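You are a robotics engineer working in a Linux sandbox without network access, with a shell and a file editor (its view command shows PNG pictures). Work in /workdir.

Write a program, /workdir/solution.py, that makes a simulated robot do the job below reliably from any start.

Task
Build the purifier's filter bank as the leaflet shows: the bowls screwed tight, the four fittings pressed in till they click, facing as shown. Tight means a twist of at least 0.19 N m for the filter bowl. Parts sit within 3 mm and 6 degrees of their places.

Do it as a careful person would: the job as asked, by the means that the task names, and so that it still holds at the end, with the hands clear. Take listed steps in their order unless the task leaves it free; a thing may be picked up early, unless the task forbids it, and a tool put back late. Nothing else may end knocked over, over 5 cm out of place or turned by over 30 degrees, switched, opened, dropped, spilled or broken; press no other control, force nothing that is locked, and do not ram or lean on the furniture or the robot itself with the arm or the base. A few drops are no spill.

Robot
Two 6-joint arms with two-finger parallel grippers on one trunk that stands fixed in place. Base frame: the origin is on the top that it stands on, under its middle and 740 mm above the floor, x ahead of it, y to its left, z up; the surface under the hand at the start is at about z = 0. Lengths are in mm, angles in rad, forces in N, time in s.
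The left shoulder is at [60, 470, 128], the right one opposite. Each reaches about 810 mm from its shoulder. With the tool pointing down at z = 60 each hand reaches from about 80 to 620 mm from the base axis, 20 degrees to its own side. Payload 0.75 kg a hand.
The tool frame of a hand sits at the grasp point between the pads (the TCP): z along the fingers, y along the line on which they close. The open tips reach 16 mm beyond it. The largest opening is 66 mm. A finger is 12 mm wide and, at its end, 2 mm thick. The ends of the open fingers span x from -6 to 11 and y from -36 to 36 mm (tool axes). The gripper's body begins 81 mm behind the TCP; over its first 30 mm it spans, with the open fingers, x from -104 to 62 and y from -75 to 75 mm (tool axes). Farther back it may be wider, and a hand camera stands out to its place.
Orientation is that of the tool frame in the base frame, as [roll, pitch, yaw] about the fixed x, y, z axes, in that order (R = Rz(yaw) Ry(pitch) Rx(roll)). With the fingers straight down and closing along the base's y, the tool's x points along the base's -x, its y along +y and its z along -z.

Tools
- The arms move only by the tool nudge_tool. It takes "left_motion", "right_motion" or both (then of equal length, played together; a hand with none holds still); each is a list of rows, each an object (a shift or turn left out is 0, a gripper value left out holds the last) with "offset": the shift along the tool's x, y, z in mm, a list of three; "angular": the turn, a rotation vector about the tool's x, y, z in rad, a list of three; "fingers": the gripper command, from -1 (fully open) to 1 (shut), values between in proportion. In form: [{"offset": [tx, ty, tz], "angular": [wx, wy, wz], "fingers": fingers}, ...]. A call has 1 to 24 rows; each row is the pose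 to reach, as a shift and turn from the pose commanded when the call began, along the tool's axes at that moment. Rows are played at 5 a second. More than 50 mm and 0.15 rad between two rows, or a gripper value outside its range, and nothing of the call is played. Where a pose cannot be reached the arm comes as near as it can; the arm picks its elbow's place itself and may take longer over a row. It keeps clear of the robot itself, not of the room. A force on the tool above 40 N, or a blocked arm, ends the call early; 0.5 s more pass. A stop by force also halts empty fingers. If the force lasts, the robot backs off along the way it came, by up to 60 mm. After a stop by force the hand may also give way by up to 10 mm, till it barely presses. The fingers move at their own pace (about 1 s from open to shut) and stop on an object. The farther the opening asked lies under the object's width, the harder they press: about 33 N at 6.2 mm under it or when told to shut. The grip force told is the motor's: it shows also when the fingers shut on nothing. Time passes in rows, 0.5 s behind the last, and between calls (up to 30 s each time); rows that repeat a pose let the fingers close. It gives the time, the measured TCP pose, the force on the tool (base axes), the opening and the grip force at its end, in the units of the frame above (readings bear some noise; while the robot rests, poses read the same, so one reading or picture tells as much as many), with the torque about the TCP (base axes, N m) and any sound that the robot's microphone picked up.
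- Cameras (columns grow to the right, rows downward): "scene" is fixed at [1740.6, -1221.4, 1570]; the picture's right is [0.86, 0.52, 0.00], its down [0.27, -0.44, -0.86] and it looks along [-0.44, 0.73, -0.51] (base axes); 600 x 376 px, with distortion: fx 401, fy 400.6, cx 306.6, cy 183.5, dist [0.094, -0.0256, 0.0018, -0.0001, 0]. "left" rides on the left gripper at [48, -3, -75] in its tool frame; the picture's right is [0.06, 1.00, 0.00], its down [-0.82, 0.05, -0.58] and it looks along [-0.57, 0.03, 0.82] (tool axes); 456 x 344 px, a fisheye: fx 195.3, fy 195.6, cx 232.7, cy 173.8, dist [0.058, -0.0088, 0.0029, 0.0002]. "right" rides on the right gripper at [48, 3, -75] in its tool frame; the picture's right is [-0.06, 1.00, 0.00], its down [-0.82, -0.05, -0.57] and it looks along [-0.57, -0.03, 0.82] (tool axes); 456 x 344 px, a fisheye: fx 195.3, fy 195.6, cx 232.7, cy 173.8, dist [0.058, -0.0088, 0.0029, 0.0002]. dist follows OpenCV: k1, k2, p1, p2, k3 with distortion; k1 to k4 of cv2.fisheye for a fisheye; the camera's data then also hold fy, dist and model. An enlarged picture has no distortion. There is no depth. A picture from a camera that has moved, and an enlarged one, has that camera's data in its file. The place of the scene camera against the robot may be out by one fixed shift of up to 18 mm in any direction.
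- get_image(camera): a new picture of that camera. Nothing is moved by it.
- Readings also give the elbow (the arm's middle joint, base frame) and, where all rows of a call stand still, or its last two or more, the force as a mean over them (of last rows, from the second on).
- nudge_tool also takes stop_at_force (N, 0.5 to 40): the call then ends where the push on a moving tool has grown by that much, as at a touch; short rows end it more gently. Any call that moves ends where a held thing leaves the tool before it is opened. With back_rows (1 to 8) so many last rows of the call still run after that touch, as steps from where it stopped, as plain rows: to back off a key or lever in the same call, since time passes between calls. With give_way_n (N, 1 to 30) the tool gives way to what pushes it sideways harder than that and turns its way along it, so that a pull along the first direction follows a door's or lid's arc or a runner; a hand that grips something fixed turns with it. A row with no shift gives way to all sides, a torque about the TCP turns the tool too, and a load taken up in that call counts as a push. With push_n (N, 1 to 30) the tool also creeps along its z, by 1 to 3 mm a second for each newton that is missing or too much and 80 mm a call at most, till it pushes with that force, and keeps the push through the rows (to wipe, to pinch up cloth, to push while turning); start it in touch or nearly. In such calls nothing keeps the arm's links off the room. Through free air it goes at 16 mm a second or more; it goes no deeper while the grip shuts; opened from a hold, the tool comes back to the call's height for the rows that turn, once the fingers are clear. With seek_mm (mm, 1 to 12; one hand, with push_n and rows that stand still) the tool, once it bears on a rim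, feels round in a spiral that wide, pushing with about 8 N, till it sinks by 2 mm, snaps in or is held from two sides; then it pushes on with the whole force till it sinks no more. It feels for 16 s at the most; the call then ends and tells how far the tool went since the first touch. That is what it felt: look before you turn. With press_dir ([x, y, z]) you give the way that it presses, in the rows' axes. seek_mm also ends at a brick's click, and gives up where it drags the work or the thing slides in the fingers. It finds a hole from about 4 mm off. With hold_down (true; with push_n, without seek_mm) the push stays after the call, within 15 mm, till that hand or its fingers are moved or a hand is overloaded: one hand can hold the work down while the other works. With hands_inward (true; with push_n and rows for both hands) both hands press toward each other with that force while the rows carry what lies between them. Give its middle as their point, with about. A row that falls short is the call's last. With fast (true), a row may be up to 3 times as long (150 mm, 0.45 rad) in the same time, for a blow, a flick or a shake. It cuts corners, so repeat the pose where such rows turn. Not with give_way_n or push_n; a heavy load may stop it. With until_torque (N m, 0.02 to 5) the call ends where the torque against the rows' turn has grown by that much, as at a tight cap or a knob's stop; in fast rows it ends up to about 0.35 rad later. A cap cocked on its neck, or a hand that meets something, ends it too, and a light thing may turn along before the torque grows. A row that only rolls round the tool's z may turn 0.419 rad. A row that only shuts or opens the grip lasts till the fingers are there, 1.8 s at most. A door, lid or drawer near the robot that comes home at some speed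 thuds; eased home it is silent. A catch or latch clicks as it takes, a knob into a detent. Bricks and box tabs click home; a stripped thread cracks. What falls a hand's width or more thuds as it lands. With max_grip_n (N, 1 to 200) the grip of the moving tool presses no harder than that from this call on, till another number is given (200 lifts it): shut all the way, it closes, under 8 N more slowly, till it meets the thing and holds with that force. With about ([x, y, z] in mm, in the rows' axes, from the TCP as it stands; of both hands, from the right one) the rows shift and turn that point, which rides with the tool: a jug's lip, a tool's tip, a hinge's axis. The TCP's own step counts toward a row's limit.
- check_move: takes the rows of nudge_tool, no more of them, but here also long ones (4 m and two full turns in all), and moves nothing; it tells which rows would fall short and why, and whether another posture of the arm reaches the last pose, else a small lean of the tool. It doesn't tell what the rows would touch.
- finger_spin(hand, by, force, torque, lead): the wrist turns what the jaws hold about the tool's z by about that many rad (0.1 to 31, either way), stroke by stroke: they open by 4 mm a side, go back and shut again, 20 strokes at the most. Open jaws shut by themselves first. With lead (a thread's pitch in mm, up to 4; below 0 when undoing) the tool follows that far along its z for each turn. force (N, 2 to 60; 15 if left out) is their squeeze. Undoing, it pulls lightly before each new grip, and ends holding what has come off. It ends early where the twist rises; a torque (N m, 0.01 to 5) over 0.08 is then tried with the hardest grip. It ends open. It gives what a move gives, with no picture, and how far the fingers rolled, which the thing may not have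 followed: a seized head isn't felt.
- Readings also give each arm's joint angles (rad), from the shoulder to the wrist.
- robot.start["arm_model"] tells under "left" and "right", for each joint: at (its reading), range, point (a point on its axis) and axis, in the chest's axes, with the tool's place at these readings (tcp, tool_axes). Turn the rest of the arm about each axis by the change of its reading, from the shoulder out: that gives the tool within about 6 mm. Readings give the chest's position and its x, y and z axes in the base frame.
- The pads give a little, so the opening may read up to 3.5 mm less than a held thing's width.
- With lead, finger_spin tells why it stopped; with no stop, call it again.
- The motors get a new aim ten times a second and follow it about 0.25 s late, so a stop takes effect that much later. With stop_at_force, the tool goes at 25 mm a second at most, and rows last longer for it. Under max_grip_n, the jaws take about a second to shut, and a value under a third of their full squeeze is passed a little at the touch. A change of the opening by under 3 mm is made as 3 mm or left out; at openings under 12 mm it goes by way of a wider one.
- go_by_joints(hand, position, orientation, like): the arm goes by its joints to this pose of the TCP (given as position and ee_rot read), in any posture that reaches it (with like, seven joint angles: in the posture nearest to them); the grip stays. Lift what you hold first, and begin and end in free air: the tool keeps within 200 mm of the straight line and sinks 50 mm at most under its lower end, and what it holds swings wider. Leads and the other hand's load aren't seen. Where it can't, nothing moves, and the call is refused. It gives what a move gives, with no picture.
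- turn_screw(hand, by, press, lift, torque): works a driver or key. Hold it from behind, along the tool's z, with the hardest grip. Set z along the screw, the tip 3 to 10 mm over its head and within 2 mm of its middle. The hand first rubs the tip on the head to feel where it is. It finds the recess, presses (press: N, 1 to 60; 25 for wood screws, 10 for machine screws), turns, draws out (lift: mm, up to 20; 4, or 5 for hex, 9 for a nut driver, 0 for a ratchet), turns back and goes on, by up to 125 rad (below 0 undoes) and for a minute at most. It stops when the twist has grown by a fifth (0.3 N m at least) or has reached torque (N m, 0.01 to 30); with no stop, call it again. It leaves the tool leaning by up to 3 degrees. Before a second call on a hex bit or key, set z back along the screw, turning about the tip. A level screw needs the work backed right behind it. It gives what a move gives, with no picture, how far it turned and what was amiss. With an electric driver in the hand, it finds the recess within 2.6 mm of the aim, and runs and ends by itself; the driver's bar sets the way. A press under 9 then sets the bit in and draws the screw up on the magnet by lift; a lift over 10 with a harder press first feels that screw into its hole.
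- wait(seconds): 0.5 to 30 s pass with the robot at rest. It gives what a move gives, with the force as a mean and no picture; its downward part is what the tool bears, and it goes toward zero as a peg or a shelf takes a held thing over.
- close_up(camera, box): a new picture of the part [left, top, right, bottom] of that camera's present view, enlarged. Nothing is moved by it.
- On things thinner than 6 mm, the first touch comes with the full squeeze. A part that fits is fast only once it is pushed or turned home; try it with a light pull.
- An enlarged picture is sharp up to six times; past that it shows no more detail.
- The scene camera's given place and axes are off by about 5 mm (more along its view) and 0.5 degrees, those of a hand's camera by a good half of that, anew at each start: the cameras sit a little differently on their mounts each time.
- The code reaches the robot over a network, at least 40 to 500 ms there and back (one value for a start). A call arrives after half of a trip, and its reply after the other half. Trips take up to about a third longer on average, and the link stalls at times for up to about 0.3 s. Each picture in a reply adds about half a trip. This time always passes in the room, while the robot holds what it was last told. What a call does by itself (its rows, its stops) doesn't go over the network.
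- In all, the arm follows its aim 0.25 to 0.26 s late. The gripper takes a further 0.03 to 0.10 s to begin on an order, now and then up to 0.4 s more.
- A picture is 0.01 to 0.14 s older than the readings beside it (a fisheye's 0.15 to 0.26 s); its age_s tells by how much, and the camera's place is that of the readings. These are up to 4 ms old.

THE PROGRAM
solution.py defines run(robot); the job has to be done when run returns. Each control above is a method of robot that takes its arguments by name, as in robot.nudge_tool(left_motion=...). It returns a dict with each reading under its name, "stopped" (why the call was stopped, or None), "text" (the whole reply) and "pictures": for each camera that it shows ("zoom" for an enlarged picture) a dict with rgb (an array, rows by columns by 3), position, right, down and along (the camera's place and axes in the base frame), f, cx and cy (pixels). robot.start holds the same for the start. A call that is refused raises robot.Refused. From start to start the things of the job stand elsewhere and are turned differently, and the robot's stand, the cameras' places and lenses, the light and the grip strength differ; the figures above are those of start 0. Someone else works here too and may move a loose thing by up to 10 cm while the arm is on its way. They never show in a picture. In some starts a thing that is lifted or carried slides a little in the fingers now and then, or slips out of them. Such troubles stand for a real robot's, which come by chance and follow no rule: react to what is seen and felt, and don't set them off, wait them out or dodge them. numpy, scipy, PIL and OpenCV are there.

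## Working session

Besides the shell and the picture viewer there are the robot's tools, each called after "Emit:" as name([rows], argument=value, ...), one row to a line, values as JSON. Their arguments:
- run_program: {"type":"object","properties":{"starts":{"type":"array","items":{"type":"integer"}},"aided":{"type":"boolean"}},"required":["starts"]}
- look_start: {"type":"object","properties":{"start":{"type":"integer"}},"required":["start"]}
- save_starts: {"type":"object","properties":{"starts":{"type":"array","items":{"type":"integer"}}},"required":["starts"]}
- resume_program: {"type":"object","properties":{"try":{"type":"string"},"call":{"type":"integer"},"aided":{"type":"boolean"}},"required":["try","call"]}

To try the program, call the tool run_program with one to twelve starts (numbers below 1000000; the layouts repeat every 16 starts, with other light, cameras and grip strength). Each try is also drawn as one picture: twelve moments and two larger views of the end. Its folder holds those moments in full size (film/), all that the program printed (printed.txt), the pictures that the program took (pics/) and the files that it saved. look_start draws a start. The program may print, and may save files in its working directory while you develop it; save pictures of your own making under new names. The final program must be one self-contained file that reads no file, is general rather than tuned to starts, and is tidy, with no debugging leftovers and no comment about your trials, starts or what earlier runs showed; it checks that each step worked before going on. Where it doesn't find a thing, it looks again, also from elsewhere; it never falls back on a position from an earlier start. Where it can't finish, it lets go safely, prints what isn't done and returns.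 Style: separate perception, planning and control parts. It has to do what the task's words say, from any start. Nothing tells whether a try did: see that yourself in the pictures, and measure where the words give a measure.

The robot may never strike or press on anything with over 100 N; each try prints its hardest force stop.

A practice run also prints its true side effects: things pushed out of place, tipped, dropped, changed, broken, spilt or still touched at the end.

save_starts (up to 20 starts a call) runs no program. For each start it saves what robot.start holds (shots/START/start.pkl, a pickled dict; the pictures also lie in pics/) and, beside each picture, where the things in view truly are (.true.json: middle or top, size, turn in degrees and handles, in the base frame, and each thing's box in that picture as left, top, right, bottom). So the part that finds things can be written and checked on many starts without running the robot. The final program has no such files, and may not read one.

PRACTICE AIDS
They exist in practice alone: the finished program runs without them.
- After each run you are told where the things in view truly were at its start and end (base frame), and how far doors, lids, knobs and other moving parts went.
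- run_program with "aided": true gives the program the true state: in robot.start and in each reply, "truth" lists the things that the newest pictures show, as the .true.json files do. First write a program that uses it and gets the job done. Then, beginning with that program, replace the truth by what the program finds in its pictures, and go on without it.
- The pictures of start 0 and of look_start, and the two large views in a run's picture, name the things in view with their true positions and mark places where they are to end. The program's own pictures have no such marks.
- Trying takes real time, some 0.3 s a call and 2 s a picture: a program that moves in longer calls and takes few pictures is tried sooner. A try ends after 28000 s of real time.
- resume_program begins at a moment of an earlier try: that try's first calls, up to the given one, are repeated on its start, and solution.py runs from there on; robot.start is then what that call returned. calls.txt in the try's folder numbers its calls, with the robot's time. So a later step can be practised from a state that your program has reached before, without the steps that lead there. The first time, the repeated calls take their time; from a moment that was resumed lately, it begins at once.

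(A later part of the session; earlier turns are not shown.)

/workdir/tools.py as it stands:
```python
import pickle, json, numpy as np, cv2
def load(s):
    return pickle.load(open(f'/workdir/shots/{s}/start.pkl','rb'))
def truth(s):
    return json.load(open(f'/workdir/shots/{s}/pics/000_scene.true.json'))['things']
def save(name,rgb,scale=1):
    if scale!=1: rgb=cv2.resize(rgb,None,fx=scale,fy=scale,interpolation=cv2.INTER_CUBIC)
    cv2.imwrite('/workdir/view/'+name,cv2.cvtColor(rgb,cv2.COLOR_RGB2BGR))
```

View /workdir/view/l0.png

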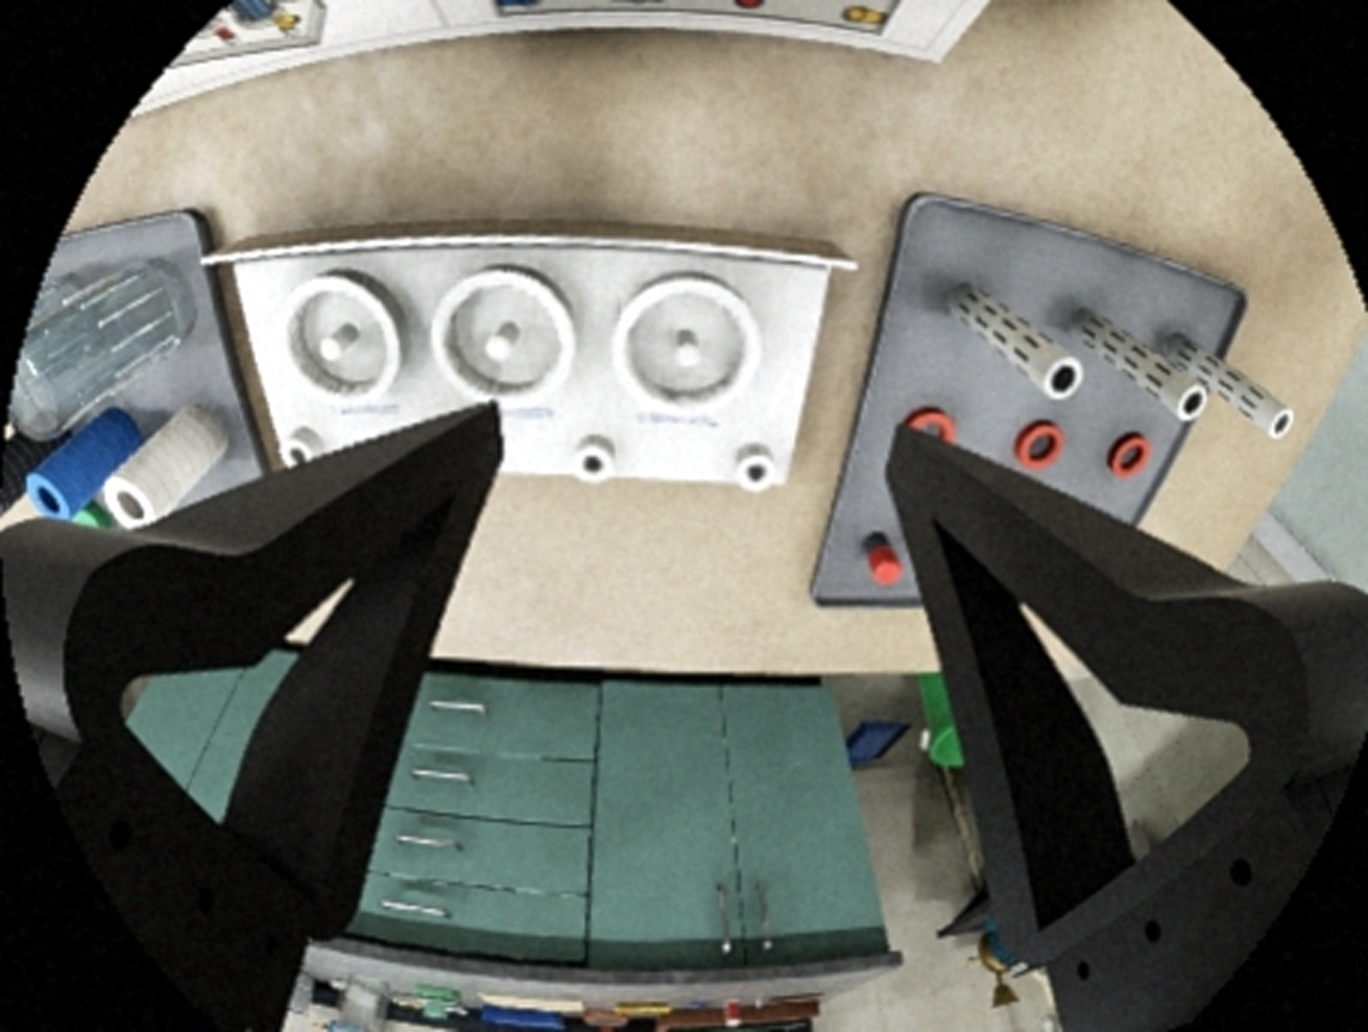

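View /workdir/view/r0.png

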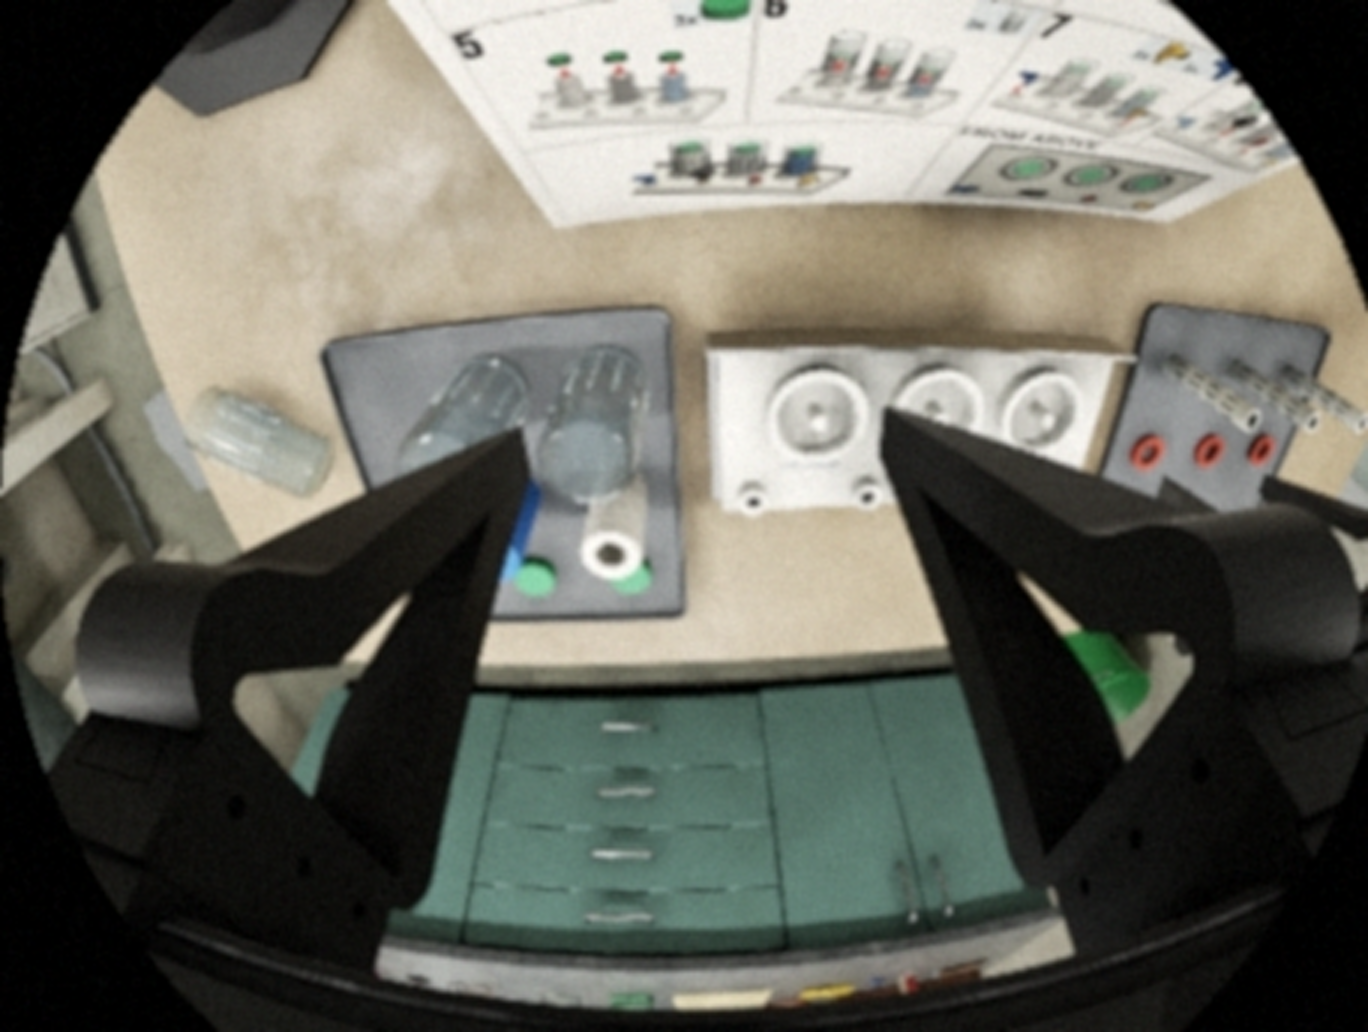

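View /workdir/view/s0.png

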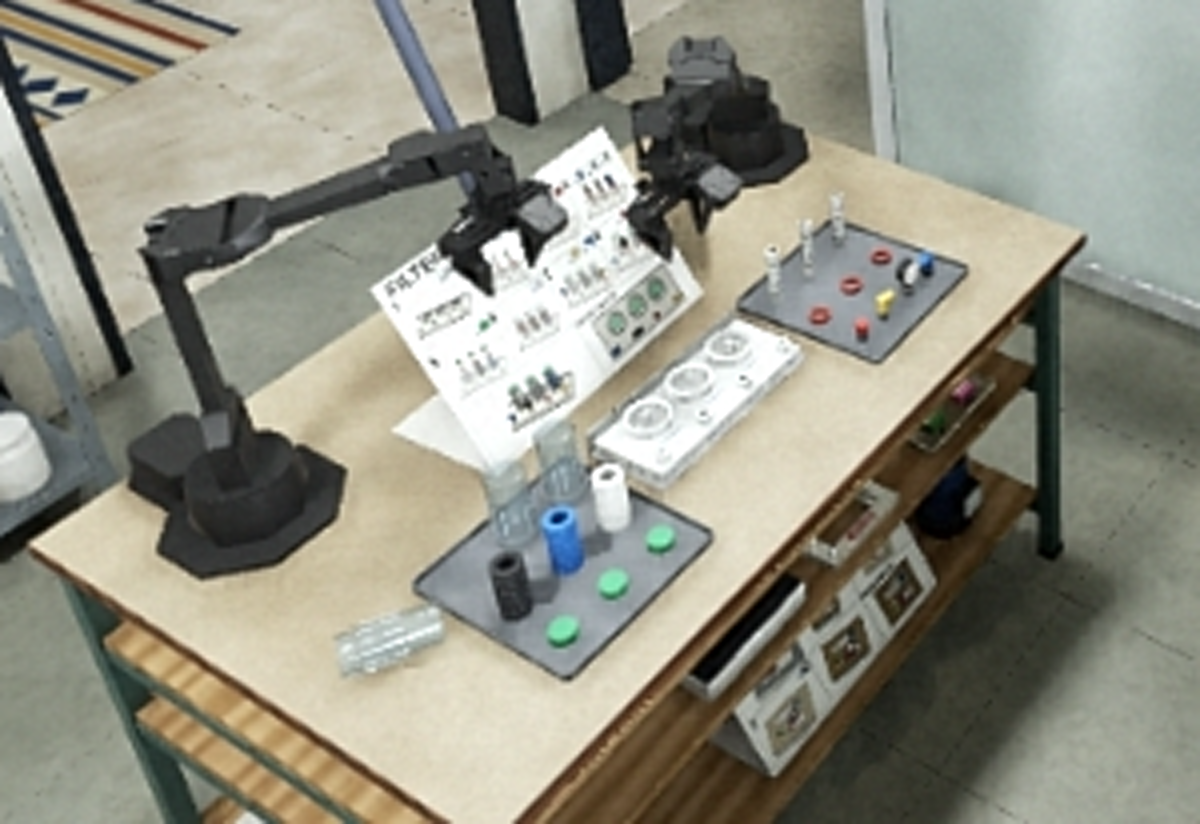

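```bash
cd /workdir; cat > solution.py <<'EOF'
import numpy as np, cv2, pickle
def sv(n,r,c):
    p=r['pictures'][c]
    cv2.imwrite(n+'.png',cv2.cvtColor(p['rgb'],cv2.COLOR_RGB2BGR))
    print(n,{a:(b if a!='rgb' else b.shape) for a,b in p.items()})
def run(robot):
    print([m for m in dir(robot) if not m.startswith('_')])
    r=robot.close_up(camera='scene',box=[125,195,225,295]); sv('z1',r,'zoom'); print(r['text']); print(r.keys())
    r=robot.close_up(camera='scene',box=[180,240,250,300]); sv('z2',r,'zoom')
    r=robot.close_up(camera='scene',box=[220,210,290,270]); sv('z3',r,'zoom')
    r=robot.close_up(camera='right',box=[120,0,440,90]); sv('z4',r,'zoom')
    r=robot.close_up(camera='left',box=[130,70,280,180]); sv('z5',r,'zoom')
    r=robot.get_image(camera='left'); print(r['text']); print(r.keys())
    r=robot.nudge_tool(right_motion=[{'offset':[-20,0,-20]},{'offset':[-40,0,-40]}]); print(r['text']); print(r.keys(), r['pictures'].keys())
    r=robot.wait(seconds=0.5); print(r['text']); print(r.keys(), r['pictures'].keys())
    r=robot.check_move(right_motion=[{'offset':[-20,0,-20]},{'offset':[-900,0,-40]}]); print(r['text']); print(r.keys())
    print(r.get('truth'))
EOF
```

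```text
(no output)
```

Emit:
run_program(starts=[0], aided=true)

```text
start 0: the program ran to its end; ended at 4 s after 9 calls; force stops 0; side effects: none; picture: runs/003_start0/film.png
truly, at the start (base frame, mm): filter head middle [419.0, -38.0, 24.0], turned 91.0 degrees; core tube middle [366.0, 185.0, 52.0], turned 92.0 degrees; rubber seal middle [446.0, 188.0, 9.0], turned 92.0 degrees; sediment cartridge middle [472.0, -255.0, 44.0], turned 90.0 degrees; end cap middle [550.0, -415.0, 11.0], turned 90.0 degrees; core tube middle [363.0, 265.0, 52.0], turned 92.0 degrees; rubber seal middle [443.0, 268.0, 9.0], turned 92.0 degrees; carbon cartridge middle [472.0, -415.0, 44.0], turned 90.0 degrees; end cap middle [550.0, -335.0, 11.0], turned 90.0 degrees; core tube middle [361.0, 345.0, 52.0], turned 92.0 degrees; rubber seal middle [441.0, 348.0, 9.0], turned 92.0 degrees; mineral cartridge middle [472.0, -335.0, 44.0], turned 90.0 degrees; end cap middle [550.0, -255.0, 11.0], turned 90.0 degrees; filter bowl middle [398.0, -527.0, 28.0], turned 58.0 degrees; filter bowl middle [385.0, -335.0, 60.0], turned 90.0 degrees; filter bowl middle [385.0, -255.0, 60.0], turned 90.0 degrees
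truly, at the end (base frame, mm): filter head middle [419.0, -38.0, 24.0], turned 91.0 degrees; core tube middle [366.0, 185.0, 52.0], turned 92.0 degrees; rubber seal middle [446.0, 188.0, 9.0], turned 92.0 degrees; sediment cartridge middle [472.0, -255.0, 44.0], turned 90.0 degrees; end cap middle [550.0, -415.0, 11.0], turned 90.0 degrees; core tube middle [363.0, 265.0, 52.0], turned 92.0 degrees; rubber seal middle [443.0, 268.0, 9.0], turned 92.0 degrees; carbon cartridge middle [472.0, -415.0, 44.0], turned 90.0 degrees; end cap middle [550.0, -335.0, 11.0], turned 90.0 degrees; core tube middle [361.0, 345.0, 52.0], turned 92.0 degrees; rubber seal middle [441.0, 348.0, 9.0], turned 92.0 degrees; mineral cartridge middle [472.0, -335.0, 44.0], turned 90.0 degrees; end cap middle [550.0, -255.0, 11.0], turned 90.0 degrees; filter bowl middle [398.0, -527.0, 28.0], turned 58.0 degrees; filter bowl middle [385.0, -335.0, 60.0], turned 90.0 degrees; filter bowl middle [385.0, -255.0, 60.0], turned 90.0 degrees
ition', 'chest axes', 'truth', 'pictures']) dict_keys([])
right hand would fall short: row 2 (row 2: joint 5 at its end (1 is at the shoulder); short by 843.0 mm and 0.0 rad; no clear posture reaches the last pose from here)
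dict_keys(['stopped', 'text', 'right hand would fall short', 'truth', 'pictures'])
[{'name': 'filter head', 'centre': [419.0, -38.0, 24.0], 'size': [300.0, 132.0, 47.0], 'yaw': 91.0, 'tilt': 0, 'foot_top_z': [0.0, 47.0]}, {'name': 'core tube', 'centre': [366.0, 185.0, 52.0], 'size': [18.0, 18.0, 96.0], 'yaw': 92.0, 'tilt': 0, 'foot_top_z': [4.0, 100.0]}, {'name': 'rubber seal', 'centre': [446.0, 188.0, 9.0], 'size': [32.0, 32.0, 9.0], 'yaw': 92.0, 'tilt': 0, 'foot_top_z': [4.0, 13.0]}, {'name': 'sediment cartridge', 'centre': [472.0, -255.0, 44.0], 'size': [38.0, 38.0, 79.0], 'yaw': 90.0, 'tilt': 0, 'foot_top_z': [4.0, 83.0]}, {'name': 'end cap', 'centre': [550.0, -415.0, 11.0], 'size': [34.0, 34.0, 14.0], 'yaw': 90.0, 'tilt': 0, 'foot_top_z': [4.0, 18.0]}, {'name': 'core tube', 'centre': [363.0, 265.0, 52.0], 'size': [18.0, 18.0, 96.0], 'yaw': 92.0, 'tilt': 0, 'foot_top_z': [4.0, 100.0]}, {'name': 'rubber seal', 'centre': [443.0, 268.0, 9.0], 'size': [32.0, 32.0, 9.0], 'yaw': 92.0, 'tilt': 0, 'foot_top_z': [4.0, 13.0]}, {'name': 'carbon cartridge', 'centre': [472.0, -415.0, 44.0], 'size': [38.0, 38.0, 79.0], 'yaw': 90.0, 'tilt': 0, 'foot_top_z': [4.0, 83.0]}, {'name': 'end cap', 'centre': [550.0, -335.0, 11.0], 'size': [34.0, 34.0, 14.0], 'yaw': 90.0, 'tilt': 0, 'foot_top_z': [4.0, 18.0]}, {'name': 'core tube', 'centre': [361.0, 345.0, 52.0], 'size': [18.0, 18.0, 96.0], 'yaw': 92.0, 'tilt': 0, 'foot_top_z': [4.0, 100.0]}, {'name': 'rubber seal', 'centre': [441.0, 348.0, 9.0], 'size': [32.0, 32.0, 9.0], 'yaw': 92.0, 'tilt': 0, 'foot_top_z': [4.0, 13.0]}, {'name': 'mineral cartridge', 'centre': [472.0, -335.0, 44.0], 'size': [38.0, 38.0, 79.0], 'yaw': 90.0, 'tilt': 0, 'foot_top_z': [4.0, 83.0]}, {'name': 'end cap', 'centre': [550.0, -255.0, 11.0], 'size': [34.0, 34.0, 14.0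], 'yaw': 90.0, 'tilt': 0, 'foot_top_z': [4.0, 18.0]}, {'name': 'filter bowl', 'centre': [398.0, -527.0, 28.0], 'size': [58.0, 58.0, 112.0], 'yaw': 58.0, 'tilt': 91, 'foot_top_z': [-2.0, 58.0]}, {'name': 'filter bowl', 'centre': [385.0, -335.0, 60.0], 'size': [58.0, 58.0, 112.0], 'yaw': 90.0, 'tilt': 0, 'foot_top_z': [4.0, 116.0]}, {'name': 'filter bowl', 'centre': [385.0, -255.0, 60.0], 'size': [58.0, 58.0, 112.0], 'yaw': 90.0, 'tilt': 0, 'foot_top_z': [4.0, 116.0]}]
```

```bash
cd /workdir; ls -R runs/003_start0; head -c 7000 runs/003_start0/printed.txt; cat runs/003_start0/calls.txt
```

```text
runs/003_start0:
calls.txt
film
film.png
pics
printed.txt
solution.py
z1.png
z2.png
z3.png
z4.png
z5.png

runs/003_start0/film:
00_0s.png
01_0s.png
02_0s.png
03_0s.png
04_0s.png
05_0s.png
06_4s.png
07_4s.png
08_4s.png
09_4s.png
10_4s.png
11_4s.png

runs/003_start0/pics:
000_left.json
000_left.png
000_right.json
000_right.png
000_scene.json
000_scene.png
001_zoom.json
001_zoom.png
002_zoom.json
002_zoom.png
003_zoom.json
003_zoom.png
004_zoom.json
004_zoom.png
005_zoom.json
005_zoom.png
006_left.json
006_left.png
['Refused', 'start']
z1 {'position': array([ 1740.6, -1221.4,  1570. ]), 'right': array([0.8556, 0.5176, 0.    ]), 'down': array([ 0.2659, -0.4395, -0.858 ]), 'along': array([-0.4441,  0.7341, -0.5137]), 'f': 1523.8, 'cx': 792.3, 'cy': -42.4, 'age_s': 0.045, 'rgb': (377, 600, 3)}
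3.80 times; it has an f, cx and cy of its own
dict_keys(['stopped', 'text', '3.80 times; it has an f, cx and cy of its own', 'truth', 'pictures'])
z2 {'position': array([ 1740.6, -1221.4,  1570. ]), 'right': array([0.8556, 0.5176, 0.    ]), 'down': array([ 0.2659, -0.4395, -0.858 ]), 'along': array([-0.4441,  0.7341, -0.5137]), 'f': 2538.9, 'cx': 873.5, 'cy': -353.7, 'age_s': 0.039, 'rgb': (377, 600, 3)}
z3 {'position': array([ 1740.6, -1221.4,  1570. ]), 'right': array([0.8556, 0.5176, 0.    ]), 'down': array([ 0.2659, -0.4395, -0.858 ]), 'along': array([-0.4441,  0.7341, -0.5137]), 'f': 2528.6, 'cx': 623.8, 'cy': -166.5, 'age_s': 0.08, 'rgb': (377, 600, 3)}
z4 {'position': array([ 242.6, -200. ,  365.1]), 'right': array([ 0.0571,  0.9983, -0.008 ]), 'down': array([ 0.8214, -0.0424,  0.5689]), 'along': array([ 0.5676, -0.0391, -0.8224]), 'f': 151.8, 'cx': 130.3, 'cy': 325.3, 'age_s': 0.175, 'rgb': (456, 456, 3)}
z5 {'position': array([305.7,  34.4, 293.2]), 'right': array([-0.0596,  0.9982,  0.0125]), 'down': array([0.8225, 0.0419, 0.5672]), 'along': array([ 0.5656,  0.0441, -0.8234]), 'f': 510.4, 'cx': 319.0, 'cy': 380.1, 'age_s': 0.185, 'rgb': (456, 456, 3)}
taken
dict_keys(['stopped', 'text', 'taken', 'truth', 'pictures'])
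time: 2.5
left_position: [352.6, 37.6, 217.8]
left_ee_rot: [3.13, -0.009, 3.14]
left_wrist_force: [-0.3, -1.3, -0.1]
left_ft_torque: [0.08, -0.01, 0.0]
left_grip_width: 66.1
left_finger_force: 0.0
left_joint angles: [0.976, 0.73, 0.0, 0.482, 0.0, 1.946, 0.972]
left_elbow: [197.1, 268.1, 312.1]
right_position: [328.6, -205.8, 329.5]
right_ee_rot: [-3.141, -0.002, -3.141]
right_wrist_force: [-3.9, -3.9, -4.4]
right_ft_torque: [0.08, -0.1, -0.02]
right_grip_width: 66.1
right_finger_force: 0.0
right_joint angles: [0.777, 0.133, 0.0, 1.058, 0.002, 1.955, 0.777]
right_elbow: [130.0, -400.7, 418.0]
right joints allow a turn about the tool's z of: [2.269, -3.84]
chest position: [0.1, 0.1, 127.9]
chest axes: [[1.0, 0.0, 0.0], [0.0, 1.0, 0.0], [0.0, 0.0, 1.0]]
dict_keys(['stopped', 'text', 'time', 'left_position', 'left_ee_rot', 'left_wrist_force', 'left_ft_torque', 'left_grip_width', 'left_finger_force', 'left_joint angles', 'left_elbow', 'right_position', 'right_ee_rot', 'right_wrist_force', 'right_ft_torque', 'right_grip_width', 'right_finger_force', 'right_joint angles', 'right_elbow', "right joints allow a turn about the tool's z of", 'chest position', 'chest axes', 'truth', 'pictures']) dict_keys([])
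time: 3.6
left_position: [352.6, 37.6, 217.7]
left_ee_rot: [3.13, -0.009, 3.14]
left_wrist_force: [0.2, -1.0, 0.2]
left_mean force: [0.68, -1.03, 0.74]
left_ft_torque: [0.06, -0.01, 0.03]
left_grip_width: 66.1
left_finger_force: 0.1
left_joint angles: [0.976, 0.73, 0.0, 0.482, 0.0, 1.946, 0.972]
left_elbow: [197.1, 268.1, 312.1]
right_position: [329.4, -205.6, 330.4]
right_ee_rot: [-3.141, 0.0, -3.141]
right_wrist_force: [-4.2, -3.6, -3.8]
right_mean force: [-4.21, -3.36, -4.75]
right_ft_torque: [0.1, -0.1, -0.02]
right_grip_width: 66.1
right_finger_force: 0.1
right_joint angles: [0.775, 0.136, 0.0, 1.049, 0.002, 1.958, 0.775]
right_elbow: [130.9, -399.7, 417.0]
chest position: [0.1, 0.1, 127.9]
chest axes: [[1.0, 0.0, 0.0], [0.0, 1.0, 0.0], [0.0, 0.0, 1.0]]
dict_keys(['stopped', 'text', 'time', 'left_position', 'left_ee_rot', 'left_wrist_force', 'left_mean force', 'left_ft_torque', 'left_grip_width', 'left_finger_force', 'left_joint angles', 'left_elbow', 'right_position', 'right_ee_rot', 'right_wrist_force', 'right_mean force', 'right_ft_torque', 'right_grip_width', 'right_finger_force', 'right_joint angles', 'right_elbow', 'chest position', 'chest axes', 'truth', 'pictures']) dict_keys([])
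right hand would fall short: row 2 (row 2: joint 5 at its end (1 is at the shoulder); short by 843.0 mm and 0.0 rad; no clear posture reaches the last pose from here)
dict_keys(['stopped', 'text', 'right hand would fall short', 'truth', 'pictures'])
[{'name': 'filter head', 'centre': [419.0, -38.0, 24.0], 'size': [300.0, 132.0, 47.0], 'yaw': 91.0, 'tilt': 0, 'foot_top_z': [0.0, 47.0]}, {'name': 'core tube', 'centre': [366.0, 185.0, 52.0], 'size': [18.0, 18.0, 96.0], 'yaw': 92.0, 'tilt': 0, 'foot_top_z': [4.0, 100.0]}, {'name': 'rubber seal', 'centre': [446.0, 188.0, 9.0], 'size': [32.0, 32.0, 9.0], 'yaw': 92.0, 'tilt': 0, 'foot_top_z': [4.0, 13.0]}, {'name': 'sediment cartridge', 'centre': [472.0, -255.0, 44.0], 'size': [38.0, 38.0, 79.0], 'yaw': 90.0, 'tilt': 0, 'foot_top_z': [4.0, 83.0]}, {'name': 'end cap', 'centre': [550.0, -415.0, 11.0], 'size': [34.0, 34.0, 14.0], 'yaw': 90.0, 'tilt': 0, 'foot_top_z': [4.0, 18.0]}, {'name': 'core tube', 'centre': [363.0, 265.0, 52.0], 'size': [18.0, 18.0, 96.0], 'yaw': 92.0, 'tilt': 0, 'foot_top_z': [4.0, 100.0]}, {'name': 'rubber seal', 'centre': [443.0, 268.0, 9.0], 'size': [32.0, 32.0, 9.0], 'yaw': 92.0, 'tilt': 0, 'foot_top_z': [4.0, 13.0]}, {'name': 'carbon cartridge', 'centre': [472.0, -415.0, 44.0], 'size': [38.0, 38.0, 79.0], 'yaw': 90.0, 'tilt': 0, 'foot_top_z': [4.0, 83.0]}, {'name': 'end cap', 'centre': [550.0, -335.0, 11.0], 'size': [34.0, 34.0, 14.0], 'yaw': 90.0, 'tilt': 0, 'foot_top_z': [4.0, 18.0]}, {'name': 'core tube', 'centre': [361.0, 345.0, 52.0], 'size': [18.0, 18.0, 96.0], 'yaw': 92.0, 'tilt': 0, 'foot_top_z': [4.0, 100.0]}, {'name': 'rubber seal', 'centre': [441.0, 348.0, 9.0], 'size': [32.0, 32.0, 9.0], 'yaw': 92.0, 'tilt': 0, 'foot_top_z': [4.0, 13.0]}, {'name': 'mineral cartridge', 'centre': [472.0, -335.0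, 44.0], 'size': [38.0, 38.0, 79.0], 'yaw': 90.0, 'tilt': 0, 'foot_top_z': [4.0, 83.0]}, {'name': 'end cap', 'centre': [550.0, -255.0, 11.0], 'size': [34.0, 34.0, 14.0], 'yaw': 90.0, 'tilt': 0, 'foot_top_z': [4.0, 18.0]}, {'name': 'filter bowl', 'centre': [398.0, -527.0, 28.0], 'size': [58.0, 58.0, 112.0], 'yaw': 58.0, 'tilt': 91, 'foot_top_z': [-2.0, 58.0]}, {'name': 'filter bowl', 'centre': [385.0, -335.0, 60.0], 'size': [58.0, 58.0, 112.0], 'yaw': 90.0, 'tilt': 0, 'foot_top_z': [4.0, 116.0]}, {'name': 'filter bowl', 'centre': [385.0, -255.0, 60.0], 'size': [58.0, 58.0, 112.0], 'yaw': 90.0, 'tilt': 0, 'foot_top_z': [4.0, 116.0]}]
1 0.1 s close_up
2 0.4 s close_up
3 0.6 s close_up
4 0.9 s close_up
5 1.1 s close_up
6 1.4 s get_image
7 2.5 s nudge_tool
8 3.6 s wait
9 3.8 s check_move
```

View /workdir/runs/003_start0/film.png

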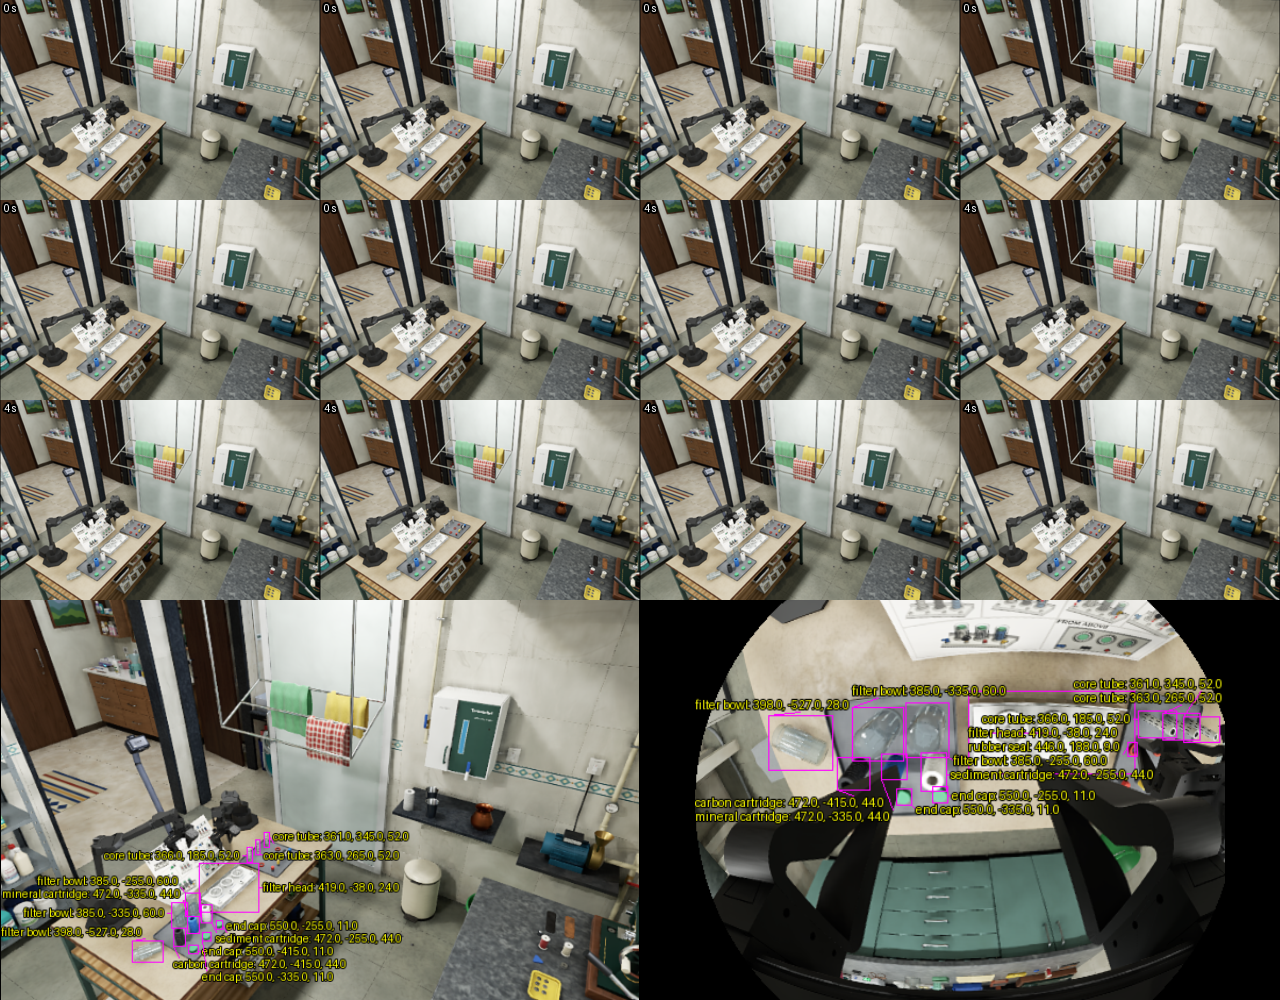

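```bash
cd /workdir; python3 -c "
import cv2,numpy as np
d='runs/003_start0/'
a=[cv2.imread(d+f'z{i}.png') for i in range(1,6)]
cv2.imwrite('view/a.png',cv2.resize(a[0],None,fx=2.2,fy=2.2,interpolation=cv2.INTER_CUBIC))
cv2.imwrite('view/b.png',np.vstack([np.hstack([a[1],a[2]]),np.hstack([a[3],a[4],np.zeros((456,288,3),np.uint8)])]))
"
```

```text
(no output)
```

View /workdir/view/a.png

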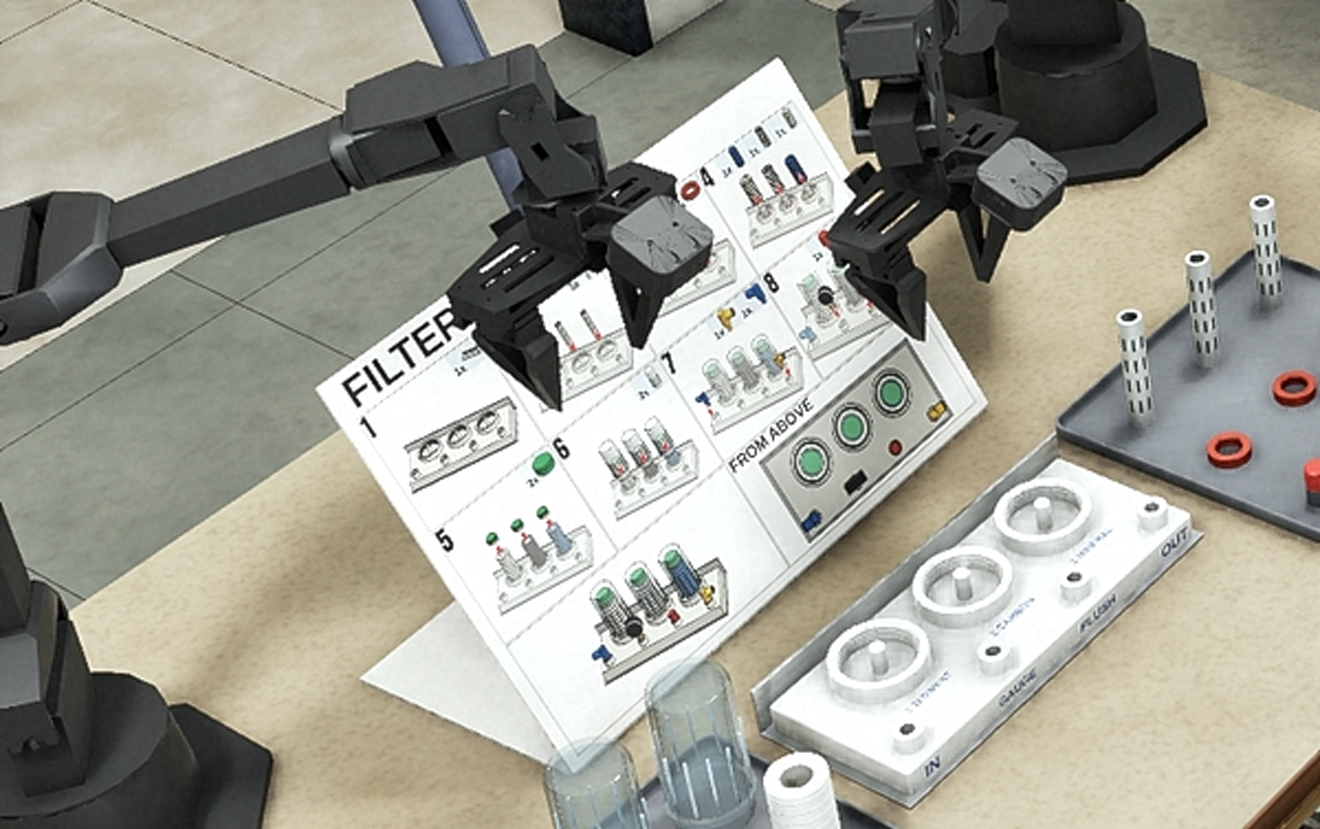

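View /workdir/view/b.png

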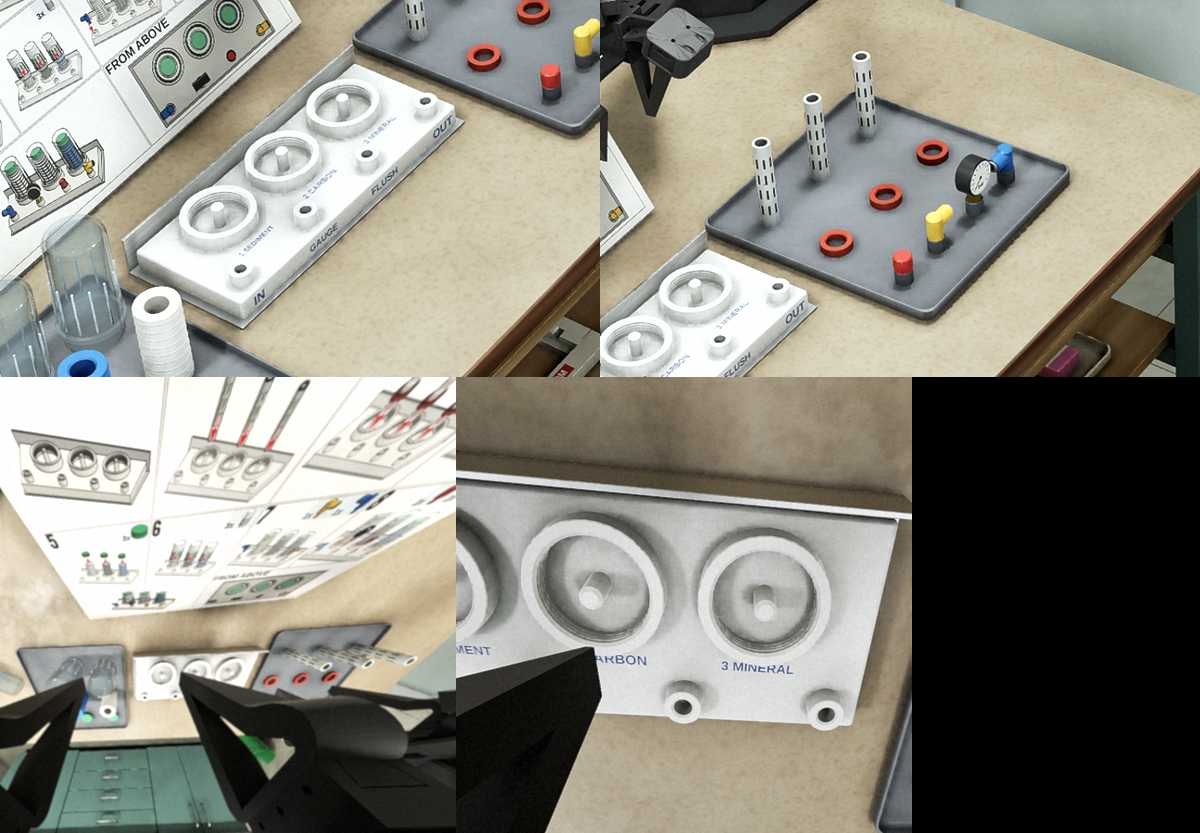

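```bash
cd /workdir; python3 -c "
import numpy as np, json
c=json.load(open('runs/003_start0/pics/001_zoom.json'))
def hit(u,v,z):
    d=np.array(c['along'])+np.array(c['right'])*(u-c['cx'])/c['f']+np.array(c['down'])*(v-c['cy'])/c['f']
    p=np.array(c['position']); return p+d*(z-p[2])/d[2]
for u,v in [(577,770),(987,405),(360,680)]: print(hit(u/2.2,v/2.2,0))
for z in (150,200,250): print(hit(317/2.2,388/2.2,z),hit(780/2.2,58/2.2,z))
"
cat > solution.py <<'EOF'
import numpy as np, cv2, pickle, os
from scipy.spatial.transform import Rotation as Rot
def sv(n,r,c):
    p=r['pictures'][c]
    cv2.imwrite(n+'.png',cv2.cvtColor(p['rgb'],cv2.COLOR_RGB2BGR))
def pose(yaw,pitch):
    R=Rot.from_euler('z',yaw,degrees=True)*Rot.from_euler('y',pitch,degrees=True)*Rot.from_euler('xyz',[np.pi,0,np.pi])
    return list(R.as_euler('xyz'))
def run(robot):
    print(os.getcwd(), os.path.exists('/workdir/tools.py'))
    r=robot.go_by_joints(hand='right',position=[350,-600,300],orientation=pose(0,0)); print(r['text'])
    r=robot.go_by_joints(hand='left',position=[350,600,300],orientation=pose(0,0)); print(r['text'])
    for i,b in enumerate([[125,225,185,263],[165,205,225,243],[135,245,195,283],[170,228,230,266]]):
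        r=robot.close_up(camera='scene',box=b); sv(f'z{i}',r,'zoom')
    r=robot.go_by_joints(hand='right',position=[330,-40,270],orientation=pose(170,0)); print(r['text'])
    r=robot.get_image(camera='right'); sv('r',r,'right')
    k=0
    for y in (40,110,180):
        for x in (110,190,270):
            r=robot.close_up(camera='right',box=[x,y,x+80,y+80]); sv(f'r{k}',r,'zoom'); k+=1
EOF
```

```text
[ 301.84785672 -279.19452775    0.        ]
[277.56542414 130.22683273   0.        ]
[ 117.33667518 -296.58344789    0.        ]
[  24.03444971 -216.2368703   150.        ] [ -1.94221705 232.41067259 150.        ]
[  84.47689866 -251.62993825  200.        ] [ 59.41490327 181.22015595 200.        ]
[ 144.91934762 -287.0230062   250.        ] [120.77202359 130.02963931 250.        ]
```

Emit:
run_program(starts=[0])

```text
start 0: the program crashed; ended at 6 s after 7 calls; force stops 0; side effects: none; picture: runs/004_start0/film.png
truly, at the start (base frame, mm): filter head middle [419.0, -38.0, 24.0], turned 91.0 degrees; core tube middle [366.0, 185.0, 52.0], turned 92.0 degrees; rubber seal middle [446.0, 188.0, 9.0], turned 92.0 degrees; sediment cartridge middle [472.0, -255.0, 44.0], turned 90.0 degrees; end cap middle [550.0, -415.0, 11.0], turned 90.0 degrees; core tube middle [363.0, 265.0, 52.0], turned 92.0 degrees; rubber seal middle [443.0, 268.0, 9.0], turned 92.0 degrees; carbon cartridge middle [472.0, -415.0, 44.0], turned 90.0 degrees; end cap middle [550.0, -335.0, 11.0], turned 90.0 degrees; core tube middle [361.0, 345.0, 52.0], turned 92.0 degrees; rubber seal middle [441.0, 348.0, 9.0], turned 92.0 degrees; mineral cartridge middle [472.0, -335.0, 44.0], turned 90.0 degrees; end cap middle [550.0, -255.0, 11.0], turned 90.0 degrees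; filter bowl middle [398.0, -527.0, 28.0], turned 58.0 degrees; filter bowl middle [385.0, -335.0, 60.0], turned 90.0 degrees; filter bowl middle [385.0, -255.0, 60.0], turned 90.0 degrees
truly, at the end (base frame, mm): filter head middle [419.0, -38.0, 24.0], turned 91.0 degrees; core tube middle [366.0, 185.0, 52.0], turned 92.0 degrees; rubber seal middle [446.0, 188.0, 9.0], turned 92.0 degrees; sediment cartridge middle [472.0, -255.0, 44.0], turned 90.0 degrees; end cap middle [550.0, -415.0, 11.0], turned 90.0 degrees; core tube middle [363.0, 265.0, 52.0], turned 92.0 degrees; rubber seal middle [443.0, 268.0, 9.0], turned 92.0 degrees; carbon cartridge middle [472.0, -415.0, 44.0], turned 90.0 degrees; end cap middle [550.0, -335.0, 11.0], turned 90.0 degrees; core tube middle [361.0, 345.0, 52.0], turned 92.0 degrees; rubber seal middle [441.0, 348.0, 9.0], turned 92.0 degrees; mineral cartridge middle [472.0, -335.0, 44.0], turned 90.0 degrees; end cap middle [550.0, -255.0, 11.0], turned 90.0 degrees; filter bowl middle [398.0, -527.0, 28.0], turned 58.0 degrees; filter bowl middle [385.0, -335.0, 60.0], turned 90.0 degrees; filter bowl middle [385.0, -255.0, 60.0], turned 90.0 degrees
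/workdir/runs/004_start0 True
time: 2.2
left_position: [352.6, 37.6, 217.8]
left_ee_rot: [3.13, -0.009, 3.14]
left_wrist_force: [-0.4, -1.1, -0.2]
left_ft_torque: [0.08, -0.01, 0.0]
left_grip_width: 66.1
left_finger_force: 0.0
left_joint angles: [0.976, 0.73, 0.0, 0.482, 0.0, 1.946, 0.972]
left_elbow: [197.1, 268.1, 312.1]
right_position: [356.4, -600.9, 290.1]
right_ee_rot: [3.128, -0.021, -3.14]
right_wrist_force: [4.4, -2.2, 2.1]
right_ft_torque: [0.02, -0.12, 0.0]
right_grip_width: 66.1
right_finger_force: 0.0
right_joint angles: [-0.419, -0.082, 0.0, 1.459, 0.003, 1.791, -0.421]
right_elbow: [92.0, -483.7, 432.0]
chest position: [0.1, 0.1, 127.9]
chest axes: [[1.0, -0.0001, 0.0], [0.0001, 1.0, 0.0], [0.0, 0.0, 1.0]]
time: 4.7
left_position: [354.6, 600.8, 291.4]
left_ee_rot: [-3.129, -0.024, 3.14]
left_wrist_force: [4.4, 1.4, 3.9]
left_ft_torque: [-0.06, 0.15, 0.01]
left_grip_width: 66.1
left_finger_force: 0.1
left_joint angles: [-0.419, -0.084, 0.0, 1.457, 0.002, 1.798, -0.421]
left_elbow: [90.9, 484.0, 432.1]
right_position: [355.6, -601.0, 289.9]
right_ee_rot: [3.128, -0.021, -3.14]
right_wrist_force: [5.0, -1.2, 1.5]
right_ft_torque: [-0.01, -0.15, 0.07]
right_grip_width: 66.1
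right_finger_force: 0.0
right_joint angles: [-0.421, -0.084, 0.0, 1.461, 0.003, 1.791, -0.421]
right_elbow: [91.0, -483.9, 431.8]
chest position: [0.1, 0.1, 127.9]
chest axes: [[1.0, 0.0001, 0.0], [-0.0001, 1.0, 0.0], [0.0, 0.0, 1.0]]
Traceback (most recent call last):
  File "solution.py", line 15, in run
    r=robot.go_by_joints(hand='right',position=[330,-40,270],orientation=pose(170,0)); print(r['text'])
Refused: it found no way there; nothing moved
```

```bash
cd /workdir; python3 -c "
import cv2,numpy as np
d='runs/004_start0/'
a=[cv2.imread(d+f'z{i}.png') for i in range(0,4)]
cv2.imwrite('view/b.png',cv2.resize(np.vstack([np.hstack([a[0],a[1]]),np.hstack([a[2],a[3]])]),None,fx=1.4,fy=1.4,interpolation=cv2.INTER_CUBIC))
"
```

```text
(no output)
```

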